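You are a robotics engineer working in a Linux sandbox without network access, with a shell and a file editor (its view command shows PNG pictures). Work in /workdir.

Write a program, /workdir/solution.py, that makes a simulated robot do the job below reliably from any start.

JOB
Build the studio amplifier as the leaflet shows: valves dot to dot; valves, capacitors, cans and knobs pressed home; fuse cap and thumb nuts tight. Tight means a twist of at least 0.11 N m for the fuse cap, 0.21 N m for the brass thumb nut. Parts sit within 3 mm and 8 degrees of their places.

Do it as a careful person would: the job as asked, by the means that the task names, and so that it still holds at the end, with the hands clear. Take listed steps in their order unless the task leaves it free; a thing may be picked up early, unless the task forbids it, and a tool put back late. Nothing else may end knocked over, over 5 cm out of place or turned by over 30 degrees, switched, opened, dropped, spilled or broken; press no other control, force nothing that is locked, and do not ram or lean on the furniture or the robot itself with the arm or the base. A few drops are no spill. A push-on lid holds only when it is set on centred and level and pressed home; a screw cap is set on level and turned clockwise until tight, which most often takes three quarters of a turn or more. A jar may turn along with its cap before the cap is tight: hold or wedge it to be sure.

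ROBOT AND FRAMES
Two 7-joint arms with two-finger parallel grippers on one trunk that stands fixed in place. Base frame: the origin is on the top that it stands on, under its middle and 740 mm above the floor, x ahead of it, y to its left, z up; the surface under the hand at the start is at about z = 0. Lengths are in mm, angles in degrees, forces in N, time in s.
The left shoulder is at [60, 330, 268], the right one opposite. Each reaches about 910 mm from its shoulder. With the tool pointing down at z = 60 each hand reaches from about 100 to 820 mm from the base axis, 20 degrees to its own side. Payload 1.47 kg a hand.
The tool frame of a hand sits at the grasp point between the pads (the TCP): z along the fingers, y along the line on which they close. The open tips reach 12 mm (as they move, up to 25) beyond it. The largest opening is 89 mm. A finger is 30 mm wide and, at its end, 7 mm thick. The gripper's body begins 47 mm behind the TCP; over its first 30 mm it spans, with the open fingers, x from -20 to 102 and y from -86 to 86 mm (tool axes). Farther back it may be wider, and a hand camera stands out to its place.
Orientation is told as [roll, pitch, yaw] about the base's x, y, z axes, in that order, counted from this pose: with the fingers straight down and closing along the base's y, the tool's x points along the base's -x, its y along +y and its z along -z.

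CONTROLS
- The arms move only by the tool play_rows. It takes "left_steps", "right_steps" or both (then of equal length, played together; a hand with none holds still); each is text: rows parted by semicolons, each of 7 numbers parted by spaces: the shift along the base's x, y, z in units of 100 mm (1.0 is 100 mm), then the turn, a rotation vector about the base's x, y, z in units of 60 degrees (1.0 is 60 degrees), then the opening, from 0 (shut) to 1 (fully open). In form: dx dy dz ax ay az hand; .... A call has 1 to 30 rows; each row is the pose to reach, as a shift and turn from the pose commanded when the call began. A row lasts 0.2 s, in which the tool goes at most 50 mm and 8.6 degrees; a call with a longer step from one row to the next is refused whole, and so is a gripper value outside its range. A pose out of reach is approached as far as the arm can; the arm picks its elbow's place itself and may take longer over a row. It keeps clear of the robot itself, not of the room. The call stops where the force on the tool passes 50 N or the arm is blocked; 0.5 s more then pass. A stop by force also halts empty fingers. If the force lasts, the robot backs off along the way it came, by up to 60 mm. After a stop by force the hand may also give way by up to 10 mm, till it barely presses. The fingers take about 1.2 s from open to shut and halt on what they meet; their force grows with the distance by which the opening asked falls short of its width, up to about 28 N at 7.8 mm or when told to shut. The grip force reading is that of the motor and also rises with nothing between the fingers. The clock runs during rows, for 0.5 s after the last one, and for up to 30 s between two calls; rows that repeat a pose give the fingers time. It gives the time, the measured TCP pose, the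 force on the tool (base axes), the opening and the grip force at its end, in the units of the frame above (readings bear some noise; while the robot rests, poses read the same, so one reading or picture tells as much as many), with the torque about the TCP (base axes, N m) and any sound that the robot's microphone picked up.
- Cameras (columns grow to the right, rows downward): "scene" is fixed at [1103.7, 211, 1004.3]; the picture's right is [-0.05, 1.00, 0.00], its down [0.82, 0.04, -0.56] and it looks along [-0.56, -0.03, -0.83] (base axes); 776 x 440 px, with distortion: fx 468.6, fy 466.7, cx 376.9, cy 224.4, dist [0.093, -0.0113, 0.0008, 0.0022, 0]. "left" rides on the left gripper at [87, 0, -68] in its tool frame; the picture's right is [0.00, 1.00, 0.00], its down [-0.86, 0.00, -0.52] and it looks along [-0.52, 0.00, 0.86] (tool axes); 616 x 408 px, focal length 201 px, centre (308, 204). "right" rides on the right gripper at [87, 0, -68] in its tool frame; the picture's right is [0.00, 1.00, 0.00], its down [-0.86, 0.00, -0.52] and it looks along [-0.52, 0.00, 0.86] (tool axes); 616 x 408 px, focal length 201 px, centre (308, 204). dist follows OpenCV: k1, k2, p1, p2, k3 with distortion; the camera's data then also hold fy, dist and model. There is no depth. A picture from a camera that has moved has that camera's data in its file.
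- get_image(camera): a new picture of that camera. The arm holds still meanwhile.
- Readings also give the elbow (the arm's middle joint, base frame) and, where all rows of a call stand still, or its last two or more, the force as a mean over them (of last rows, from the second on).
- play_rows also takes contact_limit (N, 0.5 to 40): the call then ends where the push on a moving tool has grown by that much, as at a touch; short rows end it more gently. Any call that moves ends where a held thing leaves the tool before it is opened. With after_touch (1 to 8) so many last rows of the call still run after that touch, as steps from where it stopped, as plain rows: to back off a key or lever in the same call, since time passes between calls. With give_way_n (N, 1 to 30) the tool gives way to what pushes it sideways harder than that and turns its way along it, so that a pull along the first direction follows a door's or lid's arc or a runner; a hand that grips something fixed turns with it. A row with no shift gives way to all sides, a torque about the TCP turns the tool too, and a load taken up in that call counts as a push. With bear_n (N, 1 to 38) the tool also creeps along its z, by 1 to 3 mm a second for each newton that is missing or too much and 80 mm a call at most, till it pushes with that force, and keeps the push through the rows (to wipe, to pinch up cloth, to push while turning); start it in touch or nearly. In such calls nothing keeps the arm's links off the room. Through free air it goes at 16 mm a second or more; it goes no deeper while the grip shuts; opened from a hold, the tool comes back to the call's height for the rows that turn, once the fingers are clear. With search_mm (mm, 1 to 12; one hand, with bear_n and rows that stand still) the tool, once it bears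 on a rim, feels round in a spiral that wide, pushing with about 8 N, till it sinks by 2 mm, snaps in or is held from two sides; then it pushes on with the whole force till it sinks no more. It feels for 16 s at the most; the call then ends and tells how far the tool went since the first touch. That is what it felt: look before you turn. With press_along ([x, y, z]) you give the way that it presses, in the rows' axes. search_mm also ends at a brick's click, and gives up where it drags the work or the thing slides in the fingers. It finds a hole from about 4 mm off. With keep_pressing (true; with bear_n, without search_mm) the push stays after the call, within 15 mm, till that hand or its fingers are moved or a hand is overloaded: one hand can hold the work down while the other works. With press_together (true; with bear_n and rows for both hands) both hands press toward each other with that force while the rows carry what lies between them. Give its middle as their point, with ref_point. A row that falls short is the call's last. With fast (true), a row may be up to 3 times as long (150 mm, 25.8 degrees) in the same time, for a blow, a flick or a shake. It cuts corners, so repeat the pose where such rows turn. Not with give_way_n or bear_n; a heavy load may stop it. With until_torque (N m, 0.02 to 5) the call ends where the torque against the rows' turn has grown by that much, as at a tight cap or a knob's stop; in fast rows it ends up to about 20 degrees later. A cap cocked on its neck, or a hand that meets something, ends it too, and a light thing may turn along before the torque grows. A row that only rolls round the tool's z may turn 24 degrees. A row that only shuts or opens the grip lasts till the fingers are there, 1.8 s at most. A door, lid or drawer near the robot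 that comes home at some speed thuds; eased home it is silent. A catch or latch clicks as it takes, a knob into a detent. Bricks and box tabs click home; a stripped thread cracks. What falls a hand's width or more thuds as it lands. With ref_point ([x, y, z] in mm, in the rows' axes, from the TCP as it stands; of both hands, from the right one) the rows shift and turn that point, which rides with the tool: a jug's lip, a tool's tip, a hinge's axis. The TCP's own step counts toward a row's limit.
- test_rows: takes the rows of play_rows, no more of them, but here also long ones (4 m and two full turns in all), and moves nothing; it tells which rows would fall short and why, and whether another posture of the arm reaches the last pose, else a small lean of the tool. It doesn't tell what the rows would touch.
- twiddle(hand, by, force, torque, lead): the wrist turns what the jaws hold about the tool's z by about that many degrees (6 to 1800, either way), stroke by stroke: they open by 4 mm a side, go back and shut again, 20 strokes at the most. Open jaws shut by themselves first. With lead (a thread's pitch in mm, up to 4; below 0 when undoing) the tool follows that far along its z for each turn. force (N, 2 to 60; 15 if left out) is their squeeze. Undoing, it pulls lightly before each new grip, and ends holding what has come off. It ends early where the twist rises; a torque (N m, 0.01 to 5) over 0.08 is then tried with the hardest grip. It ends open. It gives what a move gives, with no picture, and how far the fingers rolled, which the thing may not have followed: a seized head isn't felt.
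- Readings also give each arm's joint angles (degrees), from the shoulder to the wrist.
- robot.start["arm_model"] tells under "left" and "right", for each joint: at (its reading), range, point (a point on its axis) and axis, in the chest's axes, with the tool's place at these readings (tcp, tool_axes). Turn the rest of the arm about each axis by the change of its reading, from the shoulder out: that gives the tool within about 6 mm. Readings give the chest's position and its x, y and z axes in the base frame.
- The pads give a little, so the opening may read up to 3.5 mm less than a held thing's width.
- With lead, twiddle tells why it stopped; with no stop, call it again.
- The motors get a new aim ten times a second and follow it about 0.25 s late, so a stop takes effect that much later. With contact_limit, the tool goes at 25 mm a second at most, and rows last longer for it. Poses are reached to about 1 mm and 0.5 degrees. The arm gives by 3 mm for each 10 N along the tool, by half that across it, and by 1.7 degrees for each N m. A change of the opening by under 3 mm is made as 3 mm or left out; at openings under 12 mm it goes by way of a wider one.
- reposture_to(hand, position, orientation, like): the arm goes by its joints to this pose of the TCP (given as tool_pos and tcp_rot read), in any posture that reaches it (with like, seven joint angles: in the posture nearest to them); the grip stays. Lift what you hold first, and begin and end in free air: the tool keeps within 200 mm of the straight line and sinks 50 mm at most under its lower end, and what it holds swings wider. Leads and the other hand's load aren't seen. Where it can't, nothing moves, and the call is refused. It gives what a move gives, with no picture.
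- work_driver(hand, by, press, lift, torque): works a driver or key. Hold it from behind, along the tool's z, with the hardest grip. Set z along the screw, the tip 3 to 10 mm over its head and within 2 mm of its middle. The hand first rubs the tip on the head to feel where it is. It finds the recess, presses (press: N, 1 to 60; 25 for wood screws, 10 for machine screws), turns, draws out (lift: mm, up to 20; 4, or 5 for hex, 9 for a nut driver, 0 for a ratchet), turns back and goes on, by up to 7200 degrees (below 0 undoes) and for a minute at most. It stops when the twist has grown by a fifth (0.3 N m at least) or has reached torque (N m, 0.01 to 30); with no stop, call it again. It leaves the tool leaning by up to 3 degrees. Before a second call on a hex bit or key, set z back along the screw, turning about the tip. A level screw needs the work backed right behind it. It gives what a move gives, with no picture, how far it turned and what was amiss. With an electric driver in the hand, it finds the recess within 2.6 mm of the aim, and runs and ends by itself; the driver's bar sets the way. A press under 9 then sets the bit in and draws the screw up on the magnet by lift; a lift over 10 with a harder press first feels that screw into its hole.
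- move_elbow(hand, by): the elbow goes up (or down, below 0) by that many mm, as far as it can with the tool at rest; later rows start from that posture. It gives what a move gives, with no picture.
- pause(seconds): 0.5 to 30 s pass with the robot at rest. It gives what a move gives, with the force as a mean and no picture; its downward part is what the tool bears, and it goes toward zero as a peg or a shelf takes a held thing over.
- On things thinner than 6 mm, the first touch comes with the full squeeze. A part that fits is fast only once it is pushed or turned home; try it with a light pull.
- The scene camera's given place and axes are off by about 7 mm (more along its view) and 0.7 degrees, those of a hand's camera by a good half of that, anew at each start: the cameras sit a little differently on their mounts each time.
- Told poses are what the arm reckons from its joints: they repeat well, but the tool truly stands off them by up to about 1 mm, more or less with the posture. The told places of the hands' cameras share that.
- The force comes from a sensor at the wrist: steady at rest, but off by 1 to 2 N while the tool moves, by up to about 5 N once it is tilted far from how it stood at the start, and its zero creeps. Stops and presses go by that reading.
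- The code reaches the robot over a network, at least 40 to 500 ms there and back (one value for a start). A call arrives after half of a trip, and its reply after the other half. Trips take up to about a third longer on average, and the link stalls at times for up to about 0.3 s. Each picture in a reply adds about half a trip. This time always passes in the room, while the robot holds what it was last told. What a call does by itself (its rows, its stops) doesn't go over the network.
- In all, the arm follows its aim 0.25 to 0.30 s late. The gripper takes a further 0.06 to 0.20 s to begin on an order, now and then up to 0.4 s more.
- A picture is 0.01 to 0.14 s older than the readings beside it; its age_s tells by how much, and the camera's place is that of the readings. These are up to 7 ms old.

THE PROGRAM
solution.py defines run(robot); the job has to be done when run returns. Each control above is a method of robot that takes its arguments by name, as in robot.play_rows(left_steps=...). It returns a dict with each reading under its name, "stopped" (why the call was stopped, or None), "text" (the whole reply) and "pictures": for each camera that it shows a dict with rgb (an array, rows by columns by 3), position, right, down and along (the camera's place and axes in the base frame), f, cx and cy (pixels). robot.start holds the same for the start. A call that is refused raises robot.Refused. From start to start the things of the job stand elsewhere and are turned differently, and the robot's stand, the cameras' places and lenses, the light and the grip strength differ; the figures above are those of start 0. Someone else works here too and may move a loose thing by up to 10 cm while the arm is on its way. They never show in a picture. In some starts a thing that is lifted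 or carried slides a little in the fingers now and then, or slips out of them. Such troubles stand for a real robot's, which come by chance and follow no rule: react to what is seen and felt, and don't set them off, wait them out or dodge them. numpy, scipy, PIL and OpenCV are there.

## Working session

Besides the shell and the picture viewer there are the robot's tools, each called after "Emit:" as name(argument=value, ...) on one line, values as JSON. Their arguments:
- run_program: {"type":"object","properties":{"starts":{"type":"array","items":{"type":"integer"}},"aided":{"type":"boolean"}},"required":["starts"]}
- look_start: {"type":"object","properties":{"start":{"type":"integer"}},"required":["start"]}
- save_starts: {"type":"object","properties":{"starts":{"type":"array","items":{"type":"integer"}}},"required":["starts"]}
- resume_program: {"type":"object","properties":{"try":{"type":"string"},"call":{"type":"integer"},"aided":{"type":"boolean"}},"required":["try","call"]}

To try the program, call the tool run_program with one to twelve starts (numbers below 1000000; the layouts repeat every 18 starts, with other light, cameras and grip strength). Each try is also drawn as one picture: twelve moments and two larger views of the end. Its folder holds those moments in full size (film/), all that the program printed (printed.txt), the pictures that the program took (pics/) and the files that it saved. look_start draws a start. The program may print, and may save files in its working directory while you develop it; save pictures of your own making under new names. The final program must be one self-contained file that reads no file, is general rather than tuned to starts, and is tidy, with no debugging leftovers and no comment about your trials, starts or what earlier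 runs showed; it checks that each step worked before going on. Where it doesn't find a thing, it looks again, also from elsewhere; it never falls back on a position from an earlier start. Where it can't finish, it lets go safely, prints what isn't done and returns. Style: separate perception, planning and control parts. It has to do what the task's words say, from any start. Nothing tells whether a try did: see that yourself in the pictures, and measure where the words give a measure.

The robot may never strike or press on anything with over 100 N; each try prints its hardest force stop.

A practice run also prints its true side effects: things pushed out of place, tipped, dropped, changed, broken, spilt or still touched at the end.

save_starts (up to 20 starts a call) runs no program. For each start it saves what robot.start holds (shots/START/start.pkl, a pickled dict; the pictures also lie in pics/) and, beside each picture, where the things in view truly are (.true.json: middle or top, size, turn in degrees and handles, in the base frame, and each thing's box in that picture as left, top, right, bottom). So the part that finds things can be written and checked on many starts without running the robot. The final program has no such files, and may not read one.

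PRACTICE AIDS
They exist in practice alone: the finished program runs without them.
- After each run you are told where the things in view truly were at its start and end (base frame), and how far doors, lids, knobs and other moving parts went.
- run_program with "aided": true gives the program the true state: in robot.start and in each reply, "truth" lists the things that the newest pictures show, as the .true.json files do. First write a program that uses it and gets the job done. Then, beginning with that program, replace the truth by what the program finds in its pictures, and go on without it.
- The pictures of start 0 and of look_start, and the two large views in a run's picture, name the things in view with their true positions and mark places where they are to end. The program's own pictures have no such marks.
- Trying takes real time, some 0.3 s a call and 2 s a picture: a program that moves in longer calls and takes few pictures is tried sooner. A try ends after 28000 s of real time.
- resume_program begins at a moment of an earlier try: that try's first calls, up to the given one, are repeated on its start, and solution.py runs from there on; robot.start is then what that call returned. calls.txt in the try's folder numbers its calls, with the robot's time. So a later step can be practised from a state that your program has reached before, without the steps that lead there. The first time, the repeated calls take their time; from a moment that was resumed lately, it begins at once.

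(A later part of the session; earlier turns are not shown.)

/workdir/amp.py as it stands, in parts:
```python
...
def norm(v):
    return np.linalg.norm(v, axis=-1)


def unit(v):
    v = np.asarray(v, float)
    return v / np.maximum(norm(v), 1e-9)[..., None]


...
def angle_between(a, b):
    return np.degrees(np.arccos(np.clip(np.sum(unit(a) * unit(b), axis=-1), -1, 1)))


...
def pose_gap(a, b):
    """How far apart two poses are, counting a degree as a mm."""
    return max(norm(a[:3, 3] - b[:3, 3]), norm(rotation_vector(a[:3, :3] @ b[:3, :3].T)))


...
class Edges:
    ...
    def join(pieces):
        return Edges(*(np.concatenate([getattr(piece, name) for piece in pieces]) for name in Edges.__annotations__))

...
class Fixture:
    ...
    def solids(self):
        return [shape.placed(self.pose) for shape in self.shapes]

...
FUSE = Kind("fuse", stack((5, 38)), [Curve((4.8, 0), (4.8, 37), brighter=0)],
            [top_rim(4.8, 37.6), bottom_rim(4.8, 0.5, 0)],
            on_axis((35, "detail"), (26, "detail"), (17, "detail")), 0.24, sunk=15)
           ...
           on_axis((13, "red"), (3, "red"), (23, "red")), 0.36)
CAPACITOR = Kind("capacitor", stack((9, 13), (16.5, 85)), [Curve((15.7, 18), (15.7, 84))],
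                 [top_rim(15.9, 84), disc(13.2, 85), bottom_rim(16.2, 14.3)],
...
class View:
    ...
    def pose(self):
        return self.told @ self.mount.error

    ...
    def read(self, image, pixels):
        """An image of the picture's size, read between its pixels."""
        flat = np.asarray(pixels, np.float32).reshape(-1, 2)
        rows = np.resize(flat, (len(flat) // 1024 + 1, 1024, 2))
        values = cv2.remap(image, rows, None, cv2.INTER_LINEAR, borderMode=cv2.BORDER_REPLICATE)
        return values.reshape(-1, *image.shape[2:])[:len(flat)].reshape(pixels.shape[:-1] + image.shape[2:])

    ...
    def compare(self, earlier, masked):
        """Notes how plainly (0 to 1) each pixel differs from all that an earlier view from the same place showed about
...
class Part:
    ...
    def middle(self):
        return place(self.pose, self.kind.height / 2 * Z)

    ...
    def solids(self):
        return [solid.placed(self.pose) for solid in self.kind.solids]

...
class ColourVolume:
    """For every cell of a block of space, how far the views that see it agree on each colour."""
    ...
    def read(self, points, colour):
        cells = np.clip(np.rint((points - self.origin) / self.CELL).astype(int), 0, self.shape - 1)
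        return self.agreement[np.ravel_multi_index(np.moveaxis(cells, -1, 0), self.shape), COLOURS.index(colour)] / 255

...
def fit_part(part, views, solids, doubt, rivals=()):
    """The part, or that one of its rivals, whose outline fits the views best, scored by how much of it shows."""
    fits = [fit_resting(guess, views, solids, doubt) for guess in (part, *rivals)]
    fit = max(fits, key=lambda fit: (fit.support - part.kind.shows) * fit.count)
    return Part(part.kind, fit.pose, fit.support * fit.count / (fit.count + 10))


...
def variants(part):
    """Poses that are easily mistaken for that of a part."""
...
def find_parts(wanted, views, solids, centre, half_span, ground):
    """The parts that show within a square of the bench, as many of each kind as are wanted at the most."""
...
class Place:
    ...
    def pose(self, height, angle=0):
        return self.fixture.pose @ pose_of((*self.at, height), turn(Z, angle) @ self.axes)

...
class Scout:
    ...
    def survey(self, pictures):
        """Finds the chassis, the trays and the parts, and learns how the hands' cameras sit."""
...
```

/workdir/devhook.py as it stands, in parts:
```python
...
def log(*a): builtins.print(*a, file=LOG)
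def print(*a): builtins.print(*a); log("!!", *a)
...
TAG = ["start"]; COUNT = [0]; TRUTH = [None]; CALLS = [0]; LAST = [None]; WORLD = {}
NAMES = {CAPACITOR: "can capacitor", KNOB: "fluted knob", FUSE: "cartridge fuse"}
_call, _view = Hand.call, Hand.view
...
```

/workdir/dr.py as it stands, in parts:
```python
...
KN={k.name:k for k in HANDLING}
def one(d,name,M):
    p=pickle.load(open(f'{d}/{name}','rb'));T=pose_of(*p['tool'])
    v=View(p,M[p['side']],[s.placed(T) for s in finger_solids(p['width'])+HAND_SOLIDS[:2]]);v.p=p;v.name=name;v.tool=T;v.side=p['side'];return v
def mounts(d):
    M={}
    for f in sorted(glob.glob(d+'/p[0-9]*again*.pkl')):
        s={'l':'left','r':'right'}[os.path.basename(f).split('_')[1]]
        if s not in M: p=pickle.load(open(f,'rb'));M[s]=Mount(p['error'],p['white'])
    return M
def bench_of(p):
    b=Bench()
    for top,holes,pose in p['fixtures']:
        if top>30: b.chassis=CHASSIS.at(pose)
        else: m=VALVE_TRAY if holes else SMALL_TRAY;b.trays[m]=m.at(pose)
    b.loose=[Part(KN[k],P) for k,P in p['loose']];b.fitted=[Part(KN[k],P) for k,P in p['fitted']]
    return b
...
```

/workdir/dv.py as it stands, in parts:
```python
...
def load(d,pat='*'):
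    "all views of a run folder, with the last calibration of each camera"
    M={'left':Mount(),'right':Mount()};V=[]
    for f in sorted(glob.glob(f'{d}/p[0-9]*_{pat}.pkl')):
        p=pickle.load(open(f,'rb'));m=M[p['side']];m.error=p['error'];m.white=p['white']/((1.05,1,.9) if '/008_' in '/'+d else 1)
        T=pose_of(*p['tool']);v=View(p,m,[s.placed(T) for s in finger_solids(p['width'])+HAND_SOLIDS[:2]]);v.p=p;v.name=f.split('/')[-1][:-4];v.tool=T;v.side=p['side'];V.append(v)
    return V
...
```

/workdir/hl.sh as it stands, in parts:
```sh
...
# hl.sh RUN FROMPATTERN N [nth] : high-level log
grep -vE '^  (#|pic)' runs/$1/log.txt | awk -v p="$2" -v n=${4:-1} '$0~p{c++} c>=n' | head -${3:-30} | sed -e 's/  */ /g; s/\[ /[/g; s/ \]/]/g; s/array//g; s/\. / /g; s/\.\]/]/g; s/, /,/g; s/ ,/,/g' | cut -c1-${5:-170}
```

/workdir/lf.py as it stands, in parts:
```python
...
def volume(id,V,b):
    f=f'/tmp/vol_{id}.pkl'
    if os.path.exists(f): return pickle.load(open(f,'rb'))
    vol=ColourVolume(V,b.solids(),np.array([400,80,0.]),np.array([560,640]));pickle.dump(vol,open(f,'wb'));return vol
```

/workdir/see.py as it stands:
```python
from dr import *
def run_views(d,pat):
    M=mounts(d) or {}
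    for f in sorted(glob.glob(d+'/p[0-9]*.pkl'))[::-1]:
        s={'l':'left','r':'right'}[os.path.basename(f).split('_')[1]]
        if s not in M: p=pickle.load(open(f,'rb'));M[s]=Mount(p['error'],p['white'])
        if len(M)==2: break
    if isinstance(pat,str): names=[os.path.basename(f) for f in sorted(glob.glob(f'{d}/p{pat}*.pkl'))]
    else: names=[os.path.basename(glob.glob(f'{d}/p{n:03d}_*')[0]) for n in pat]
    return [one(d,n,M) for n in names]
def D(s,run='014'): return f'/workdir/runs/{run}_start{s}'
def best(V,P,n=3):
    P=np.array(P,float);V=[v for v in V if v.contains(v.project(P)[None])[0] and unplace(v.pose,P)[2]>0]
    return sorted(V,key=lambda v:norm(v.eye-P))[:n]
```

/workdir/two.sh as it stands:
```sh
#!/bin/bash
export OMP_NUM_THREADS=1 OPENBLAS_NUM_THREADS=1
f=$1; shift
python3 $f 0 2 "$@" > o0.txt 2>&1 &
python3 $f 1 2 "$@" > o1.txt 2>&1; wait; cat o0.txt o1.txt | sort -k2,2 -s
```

```bash
cd /workdir && cat nf.py ex.py; sed -n 125,215p src/40_views.py | grep -v '^$' | head -100
```

```text
from lf import *
import amp
exec(open('/workdir/var.py').read())
def errs(q,t):
    a=angle_between(q.axis,t.axis) if q.kind is not GUARD else min(angle_between(q.pose[:3,0],t.pose[:3,0]),angle_between(-q.pose[:3,0],t.pose[:3,0]))
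    return norm(q.middle-t.middle),(min(a,180-a) if q.kind is FUSE else a)
CV=ColourVolume
if __name__=='__main__':
  for d,A,n,rs,new in list(cases())[int(sys.argv[1])::int(sys.argv[2])]:
    new=[r for r in new if not sys.argv[3:] or r['id'] in sys.argv[3:] or r['kind'].split()[-1] in sys.argv[3:]]
    if not new: continue
    V,b,parts=setup(d,A,rs);base=list(b.loose)
    for r in new:
        K=r['K'];b.loose=base+[q for k,q in parts.items() if k!=r['id']];t0=time.time();t=parts.get(r['id'])
        amp.ColourVolume=CV;vol=volume(r['id'],V,b);vol.compared=True;amp.ColourVolume=lambda *a:vol
        F=find_parts([K]*3,V,b.solids(),None,None,b.ground)
        s=f"{r['id']:5} {K.name[-6:]:6} "
        if t is not None:
            rank=lambda L:next((i for i,q in enumerate(L) if errs(q,t)[0]<15),-1)
            s+=f"tilt{angle_between(t.axis,Z):.0f} rank{rank(F)} like{vol.likeness(K,t.pose[:3,3],t.pose[:3,:3]):.2f} "
            if F: s+="e%.0f/%.0f "%errs(F[0],t)
            o=[q for q in F if errs(q,t)[0]>30];s+=f"other{o[0].score if o else 0:.2f} "
        if F: s+=f"best{F[0].score:.2f} "+('' if t is not None else f"{F[0].middle.round()} tilt{angle_between(F[0].axis,Z):.0f}")
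        print(s,f'{time.time()-t0:.0f}s',flush=True)
"finder followed by the close look"
from nf import *
for d,A,n,rs,new in list(cases())[int(sys.argv[1])::int(sys.argv[2])]:
    new=[r for r in new if r['id'] in LAB and (not sys.argv[3:] or r['id'] in sys.argv[3:] or r['kind'].split()[-1] in sys.argv[3:])]
    if not new: continue
    V,b,parts=setup(d,A,rs);base=list(b.loose)
    for r in new:
        K=r['K'];b.loose=base+[q for k,q in parts.items() if k!=r['id']];t=parts[r['id']]
        amp.ColourVolume=CV;vol=volume(r['id'],V,b);vol.compared=True;amp.ColourVolume=lambda *a:vol
        F=find_parts([K]*3,V,b.solids(),None,None,b.ground);i=next((i for i,q in enumerate(F) if errs(q,t)[0]<25),-1)
        if i<0: print(r['id'],K.name,'NOT FOUND');continue
        C=closeups(r);bb=bench_of(C[0].p);S=bb.solids()+[s for k,q in parts.items() if int(k[3:])<int(r['id'][3:]) for s in q.solids];q=fit_part(F[i],C,S,3,variants(F[i]));e=errs(q,t)
        print(r['id'],K.name[-6:].strip().replace(' ','_'),f'rank{i}',"e%.0f/%.0f ->"%errs(F[i],t),"e%.0f/%.0f"%e,f'{q.score:.2f}/{K.shows}','BAD' if e[0]>3 or e[1]>6 or q.score<K.shows else '',flush=True)
        points, camera = points[seen], view.pose
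        across = unit(np.cross(edges.tangents[seen] @ pose[:3, :3].T, points - view.eye))
        polarity = np.sign(np.sum(across * (edges.brighter[seen] @ pose[:3, :3].T), axis=1))
        local, local_across = unplace(camera, points), across @ camera[:3, :3]
        gain = (view.focal / local[:, 2] / norm(local_across[:, :2]))[:, None]
        steps = np.r_[self.offsets[:2] - 2 * self.STEP, self.offsets, self.offsets[-2:] + 2 * self.STEP]
        normal = unit(local_across[:, None, :2])
        pixels = view.project(points)[:, None] + steps[:, None] * normal
        one, other = (view.read(view.tones, pixels + side * normal[..., ::-1] * (1, -1)) for side in (-0.8, 0.8))
        rise = (one[:, 4:] + other[:, 4:] - one[:, :-4] - other[:, :-4]) / 2
        strength = np.maximum(norm(rise) - 0.8 * norm(one - other)[:, 2:-2], 0)
        strength *= ramp(rise[..., 0] * polarity[:, None], -0.03, 0)
        return (strength, gain * np.hstack([across, np.cross(points - pose[:3, 3], across)]),
                -gain * np.hstack([local_across, np.cross(local, local_across)]))
    @cached_property
    def peaks(self):
        """Offsets and weights (0 to 1) of the edges that each scan crosses."""
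        before, here, after = self.strength[:, :-2], self.strength[:, 1:-1], self.strength[:, 2:]
        is_peak = (here > before) & (here >= after)
        shift = 0.5 * (before - after) / np.minimum(before - 2 * here + after, -1e-6)
        weight = is_peak * here ** 2 / (here ** 2 + 0.09 ** 2)
        order = np.argsort(-weight, axis=1)[:, :5]
        offsets = self.offsets[1:-1] + self.STEP * np.clip(shift, -1, 1)
        return np.take_along_axis(offsets, order, 1), np.take_along_axis(weight, order, 1)
    def match(self, moved, width):
        """Where each scan finds its edge near the expected offset, and how well (0 to 1)."""
        offsets, weight = self.peaks
        weight = weight * np.exp(-0.5 * ((offsets - moved[:, None]) / width) ** 2)
        return np.sum(weight * offsets, axis=1) / (weight.sum(axis=1) + 1e-9), weight.max(axis=1)
    def search(self, motion):
        """The step whose motion brings most scans onto an edge, found by narrowing rounds of trials."""
        offsets, weight = self.peaks
        table = (weight[:, None] * np.exp(-0.5 * ((offsets[:, None] - self.offsets[:, None]) / 1.2) ** 2)).max(axis=2)
        chance, size = np.random.default_rng(0), motion.shape[1]
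        best = np.zeros((1, size))
        for spread, count in ((1.2, 100 * size), (0.45, 8 * size), (0.2, 8 * size)):
            trials = np.vstack([best, (best + spread * chance.normal(size=(count, *best.shape))).reshape(-1, size)])
            column = np.rint((trials @ motion.T - self.offsets[0]) / self.STEP).astype(int)
            hits = table[np.arange(len(table)), np.clip(column, 0, table.shape[1] - 1)]
            best = trials[np.argsort(0.004 * np.sum(trials ** 2, axis=1) - hits.mean(axis=1))[:6]]
        return best[0]
def freedom(shifts=(), turns=(), pivot=(0, 0, 0)):
    """The ways in which a fit may move a body, each as large as the doubt about it: shifts (mm), and turns (degrees)
    about a pivot that is given from the body's origin."""
    turns = [np.r_[np.cross(pivot, v), v] for v in np.radians(turns)]
    return np.array([np.r_[v, 0, 0, 0] for v in shifts] + turns).reshape(-1, 6).T
def nudged(pose, twist):
    return pose_of(pose[:3, 3] + twist[:3], Rotation.from_rotvec(twist[3:]).as_matrix() @ pose[:3, :3])
@dataclass
class Fit:
    pose: np.ndarray
    support: float           # the share of the expected edges that the pictures show
    count: int               # how many points on them could be seen
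def fit_outline(edges_for, pose, views, solids, body_freedom, reaches=(8, 4, 3), mount_freedom=freedom()):
    """Moves a body (and, if allowed, the mount of the views' camera) until its edges lie on those of the pictures."""
    split = body_freedom.shape[1]
    total = np.zeros(split + mount_freedom.shape[1])
    quality = np.zeros(0)
    for reach in reaches:
        probe = EdgeProbe(edges_for, pose, views, solids, reach)
        motion = np.hstack([probe.body @ body_freedom, probe.camera @ mount_freedom])
        if len(motion) < 8:
            return Fit(pose, 0.0, len(motion))
        step = probe.search(motion) if reach > 4 else np.zeros_like(total)
        for width in np.geomspace(min(reach / 3, 1.6), 0.7, 8):
            found, quality = probe.match(motion @ step, width)
            weighted = motion.T * quality / (2 * width ** 2)
            step = np.linalg.solve(weighted @ motion + np.eye(len(step)), weighted @ found - total)
        total += step
        pose = nudged(pose, body_freedom @ step[:split])
        if len(step) > split:
            views[0].mount.error = views[0].mount.error @ nudged(pose_of(), mount_freedom @ step[split:])
    return Fit(pose, float(quality.mean()), len(quality))
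# ======================================================================================================================
# Perception: the chassis and the trays
# ======================================================================================================================
def spot_chassis(views):
```

```bash
cd /workdir && cat lf.py; cat > c14.py <<'E'
"lost-part cases of a run: views of the second survey, the close looks that followed, and the truth"
from see import *
import re
TN={'capacitor':'can capacitor','knob':'fluted knob','fuse':'cartridge fuse'}
def cases14(run='014'):
    for d in sorted(glob.glob(f'/workdir/runs/{run}_*')):
        L=open(d+'/log.txt').read().split('\n');n=0
        for i,l in enumerate(L):
            if l.startswith('DROP'):
                K=KN[l[5:]];j=next((j for j in range(i,len(L)) if L[j].startswith('SEARCH 20')),None)
                if j is None or any(x.startswith(('DROP','RESULT')) for x in L[i+1:j]): continue
                again=[x.split()[1] for x in L[i:j] if x.startswith('  pic') and 'again' in x]
                k=next((k for k in range(j+1,len(L)) if L[k].startswith(('EXAMINE','STOCK','SEARCH'))),j)
                close=[x.split()[1] for x in L[j:k] if x.startswith('  pic') and 'examine' in x]
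                n+=1;yield dict(id=f"{d.split('start')[-1]}.{n}",d=d,K=K,again=again,close=close)
def load_case(c):
    d=c['d'];M=mounts(d);S=[one(d,os.path.basename(f),M) for f in sorted(glob.glob(d+'/p*survey.pkl'))];V=[one(d,n,M) for n in c['again']]
    p0=pickle.load(open(sorted(glob.glob(d+'/p*'+'.pkl'))[len(S)],'rb'));first=[s for q in bench_of(p0).loose for s in q.solids]
    for v in V: v.compare(min([e for e in S if e.side==v.side],key=lambda e:pose_gap(e.tool,v.tool)),first)
    b=bench_of(V[0].p);K=c['K'];T={tuple(t['centre']):t for v in V[-6:]+V[8:11] for t in v.p['truth'] or [] if t['name']==TN.get(K.name,K.name)}
    known=[q.middle for q in b.loose+b.assembly if q.kind is K];T=[t for t in T.values() if all(norm(m-t['centre'])>12 for m in known)]
    return V,b,T,[one(d,n,M) for n in c['close']]
def terr(q,T):
    if not T: return 'notruth'
    t=min(T,key=lambda t:norm(q.middle-t['centre']));a=angle_between(q.axis,Z);da=abs(a-t['tilt'])
    if q.kind is FUSE: da=min(da,abs(180-a-t['tilt']))
    return f"e{norm(q.middle-t['centre']):.0f}/{da:.0f}"
if __name__=='__main__':
    import amp
    for c in list(cases14())[int(sys.argv[1])::int(sys.argv[2])]:
        if sys.argv[3:] and c['id'] not in sys.argv[3:]: continue
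        t0=time.time();V,b,T,C=load_case(c);K=c['K'];amp.ColourVolume=ColourVolume;vol=volume(c['id']+'n',V,b) if 0 else None
        f=f"/tmp/vol14_{c['id']}.npz"
        vol=ColourVolume.__new__(ColourVolume)
        if os.path.exists(f): z=np.load(f);vol.origin,vol.shape,vol.agreement,vol.compared=z['o'],z['s'],z['a'],True
        else: vol=ColourVolume(V,b.solids(),b.chassis.pose[:3,3],600);np.savez_compressed(f,o=vol.origin,s=vol.shape,a=vol.agreement)
        amp.ColourVolume=lambda *a:vol;t1=time.time()
        F=find_parts([K]*3,V,b.solids(),None,None,b.ground);amp.ColourVolume=ColourVolume;t2=time.time()
        s=f"{c['id']} {K.name[-6:].strip().replace(' ','_')} tilt{T[0]['tilt'] if T else '?'} "+' '.join(f"{q.score:.2f}:{terr(q,T)}" for q in F)
        if F and C and min(norm(unit(F[0].middle-v.eye)-v.pose[:3,2]) for v in C)<.5:
            q=amp.fit_closely(F[0],C,b.solids(),b.ground) if hasattr(amp,'fit_closely') else fit_part(F[0],C,b.solids(),3,variants(F[0]));s+=f" -> {q.score:.2f}/{K.shows}:{terr(q,T)}"+('' if T else f' {q.middle.round()} {q.axis}')
        print(s,f'{t2-t1:.0f}+{time.time()-t2:.0f}s',flush=True)
E
time ./two.sh c14.py
```

```text
"harness for the lost-part finder"
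from dr import *
def cases():
    R=list(drops());prev={}
    for d,A,n in sets():
        rs=[r for r in R if r['d']==d][:A['drops']]
        first=prev.get(d,0);prev[d]=A['drops']
        yield d,A,n,rs,rs[first:]
def setup(d,A,rs):
    V=again_views(d,A,mounts(d));b=bench_of(V[0].p);parts={}
    f=[f for f in sorted(glob.glob(d+'/p[0-9]*.pkl')) if 'survey' not in f][0];first=bench_of(pickle.load(open(f,'rb')))
    for v in V: v.compare(v.earlier,[s for q in first.loose for s in q.solids])
    for r in rs:
        if r['id'] in LAB: parts[r['id']]=Part(r['K'],LAB[r['id']])
    return V,b,parts
def volume(id,V,b):
    f=f'/tmp/vol_{id}.pkl'
    if os.path.exists(f): return pickle.load(open(f,'rb'))
    vol=ColourVolume(V,b.solids(),np.array([400,80,0.]),np.array([560,640]));pickle.dump(vol,open(f,'wb'));return vol
Still running in the background as job /tmp/bash_jobs.1000/592ad296bdc0 (pid 7640).
```

```bash
cd /workdir; cat /tmp/bash_jobs.1000/592ad296bdc0/rc 2>/dev/null; cat o0.txt o1.txt; wc -l src/*; cat c14.py
```

```text
100.1 knob tilt88 0.36:e2/3 -> 0.53/0.38:e1/3 15+0s
100.3 guard tilt0 0.81:e1/0 -> 0.48/0.4:e1/0 8+0s
101.1 fuse tilt90 0.49:e2/0 0.21:e235/90 0.18:e112/90 -> 0.46/0.24:e2/0 12+0s
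101.3 acitor tilt90 0.49:e1/1 -> 0.48/0.36:e1/0 21+0s
90.1 knob tilt180 0.27:e2/0 -> 0.58/0.38:e1/0 17+0s
91.2 se_cap tilt0  5+0s
92.2 acitor tilt90 0.49:e1/3 -> 0.58/0.36:e1/1 19+0s
92.4 mb_nut tilt? 0.68:notruth 0.16:notruth 0.11:notruth 11+0s
93.2 acitor tilt90  3+0s
94.1 knob tilt0 0.70:e1/0 -> 0.60/0.38:e1/0 17+0s
94.3 valve tilt134 0.14:e61943/26 0.12:e61943/27 -> 0.13/0.25:e61933/29 23+1s
95.1 fuse tilt0 0.61:e1/0 0.27:e170/0 0.25:e492/0 -> 0.55/0.24:e1/0 13+0s
95.3 valve tilt109 0.11:e13/19 0.11:e564/21 -> 0.18/0.23:e14/21 25+1s
96.1 knob tilt88 0.31:e3/2 -> 0.44/0.38:e1/2 17+0s
97.1 fuse tilt90 0.44:e1/0 0.28:e261/90 0.24:e562/90 -> 0.39/0.24:e1/1 13+0s
97.3 valve tilt92 0.41:e1/0 0.29:e103/3 0.13:e585/2 25+0s
100.2 ld_can tilt89 0.35:e2/1 -> 0.55/0.31:e1/1 28+1s
100.4 mb_nut tilt? 0.46:notruth 0.15:notruth 0.12:notruth -> 0.57/0.22:notruth [460.  -0.   8.] [ 0.  0. -1.] 11+0s
101.2 se_cap tilt89 0.69:e1/3 -> 0.64/0.36:e1/4 11+0s
101.4 valve tilt0 0.48:e1/0 0.14:e608/91 0.10:e536/103 -> 0.40/0.25:e1/0 27+0s
91.1 fuse tilt90 0.57:e1/0 0.27:e73/90 0.23:e151/90 -> 0.49/0.24:e1/0 13+0s
92.1 knob tilt88 0.38:e1/2 -> 0.63/0.38:e1/0 16+0s
92.3 valve tilt90 0.37:e4/0 0.11:e34/1 -> 0.52/0.23:e2/0 19+1s
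93.1 fuse tilt145 0.23:e219/35 0.21:e118/35 0.19:e165/35 -> 0.23/0.24:e219/35 13+0s
93.3 ld_can tilt90 0.54:e1/0 0.44:e1/0 0.17:e598/1 -> 0.55/0.31:e2/1 29+1s
94.2 se_cap tilt0 0.60:e2/0 -> 0.46/0.36:e1/0 10+0s
94.4 valve tilt0 0.47:e2/0 -> 0.39/0.23:e2/0 19+0s
95.2 ld_can tilt90 0.15:e909/1 -> 0.10/0.31:e901/1 19+1s
95.4 mb_nut tilt? 0.56:notruth 0.18:notruth 0.11:notruth 11+0s
96.2 acitor tilt90 0.43:e2/1 -> 0.51/0.36:e13/1 20+0s
   204 src/10_geometry.py
    40 src/20_robot_shape.py
   107 src/30_kit.py
   189 src/35_parts.py
   288 src/40_views.py
   266 src/50_finding.py
    70 src/55_bench.py
   210 src/60_planning.py
   412 src/65_grasps.py
   270 src/70_control.py
   190 src/75_scout.py
   319 src/80_fitter.py
    44 src/90_job.py
  2609 total
"lost-part cases of a run: views of the second survey, the close looks that followed, and the truth"
from see import *
import re
TN={'capacitor':'can capacitor','knob':'fluted knob','fuse':'cartridge fuse'}
def cases14(run='014'):
    for d in sorted(glob.glob(f'/workdir/runs/{run}_*')):
        L=open(d+'/log.txt').read().split('\n');n=0
        for i,l in enumerate(L):
            if l.startswith('DROP'):
                K=KN[l[5:]];j=next((j for j in range(i,len(L)) if L[j].startswith('SEARCH 20')),None)
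                if j is None or any(x.startswith(('DROP','RESULT')) for x in L[i+1:j]): continue
                again=[x.split()[1] for x in L[i:j] if x.startswith('  pic') and 'again' in x]
                k=next((k for k in range(j+1,len(L)) if L[k].startswith(('EXAMINE','STOCK','SEARCH'))),j)
                close=[x.split()[1] for x in L[j:k] if x.startswith('  pic') and 'examine' in x]
                n+=1;yield dict(id=f"{d.split('start')[-1]}.{n}",d=d,K=K,again=again,close=close)
def load_case(c):
    d=c['d'];M=mounts(d);S=[one(d,os.path.basename(f),M) for f in sorted(glob.glob(d+'/p*survey.pkl'))];V=[one(d,n,M) for n in c['again']]
    p0=pickle.load(open(sorted(glob.glob(d+'/p*'+'.pkl'))[len(S)],'rb'));first=[s for q in bench_of(p0).loose for s in q.solids]
    for v in V: v.compare(min([e for e in S if e.side==v.side],key=lambda e:pose_gap(e.tool,v.tool)),first)
    b=bench_of(V[0].p);K=c['K'];T={tuple(t['centre']):t for v in V[-6:]+V[8:11] for t in v.p['truth'] or [] if t['name']==TN.get(K.name,K.name)}
    known=[q.middle for q in b.loose+b.assembly if q.kind is K];T=[t for t in T.values() if all(norm(m-t['centre'])>12 for m in known)]
    return V,b,T,[one(d,n,M) for n in c['close']]
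def terr(q,T):
    if not T: return 'notruth'
    t=min(T,key=lambda t:norm(q.middle-t['centre']));a=angle_between(q.axis,Z);da=abs(a-t['tilt'])
    if q.kind is FUSE: da=min(da,abs(180-a-t['tilt']))
    return f"e{norm(q.middle-t['centre']):.0f}/{da:.0f}"
if __name__=='__main__':
    import amp
    for c in list(cases14())[int(sys.argv[1])::int(sys.argv[2])]:
        if sys.argv[3:] and c['id'] not in sys.argv[3:]: continue
        t0=time.time();V,b,T,C=load_case(c);K=c['K'];amp.ColourVolume=ColourVolume;vol=volume(c['id']+'n',V,b) if 0 else None
        f=f"/tmp/vol14_{c['id']}.npz"
        vol=ColourVolume.__new__(ColourVolume)
        if os.path.exists(f): z=np.load(f);vol.origin,vol.shape,vol.agreement,vol.compared=z['o'],z['s'],z['a'],True
        else: vol=ColourVolume(V,b.solids(),b.chassis.pose[:3,3],600);np.savez_compressed(f,o=vol.origin,s=vol.shape,a=vol.agreement)
        amp.ColourVolume=lambda *a:vol;t1=time.time()
        F=find_parts([K]*3,V,b.solids(),None,None,b.ground);amp.ColourVolume=ColourVolume;t2=time.time()
        s=f"{c['id']} {K.name[-6:].strip().replace(' ','_')} tilt{T[0]['tilt'] if T else '?'} "+' '.join(f"{q.score:.2f}:{terr(q,T)}" for q in F)
        if F and C and min(norm(unit(F[0].middle-v.eye)-v.pose[:3,2]) for v in C)<.5:
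            q=amp.fit_closely(F[0],C,b.solids(),b.ground) if hasattr(amp,'fit_closely') else fit_part(F[0],C,b.solids(),3,variants(F[0]));s+=f" -> {q.score:.2f}/{K.shows}:{terr(q,T)}"+('' if T else f' {q.middle.round()} {q.axis}')
        print(s,f'{t2-t1:.0f}+{time.time()-t2:.0f}s',flush=True)
```

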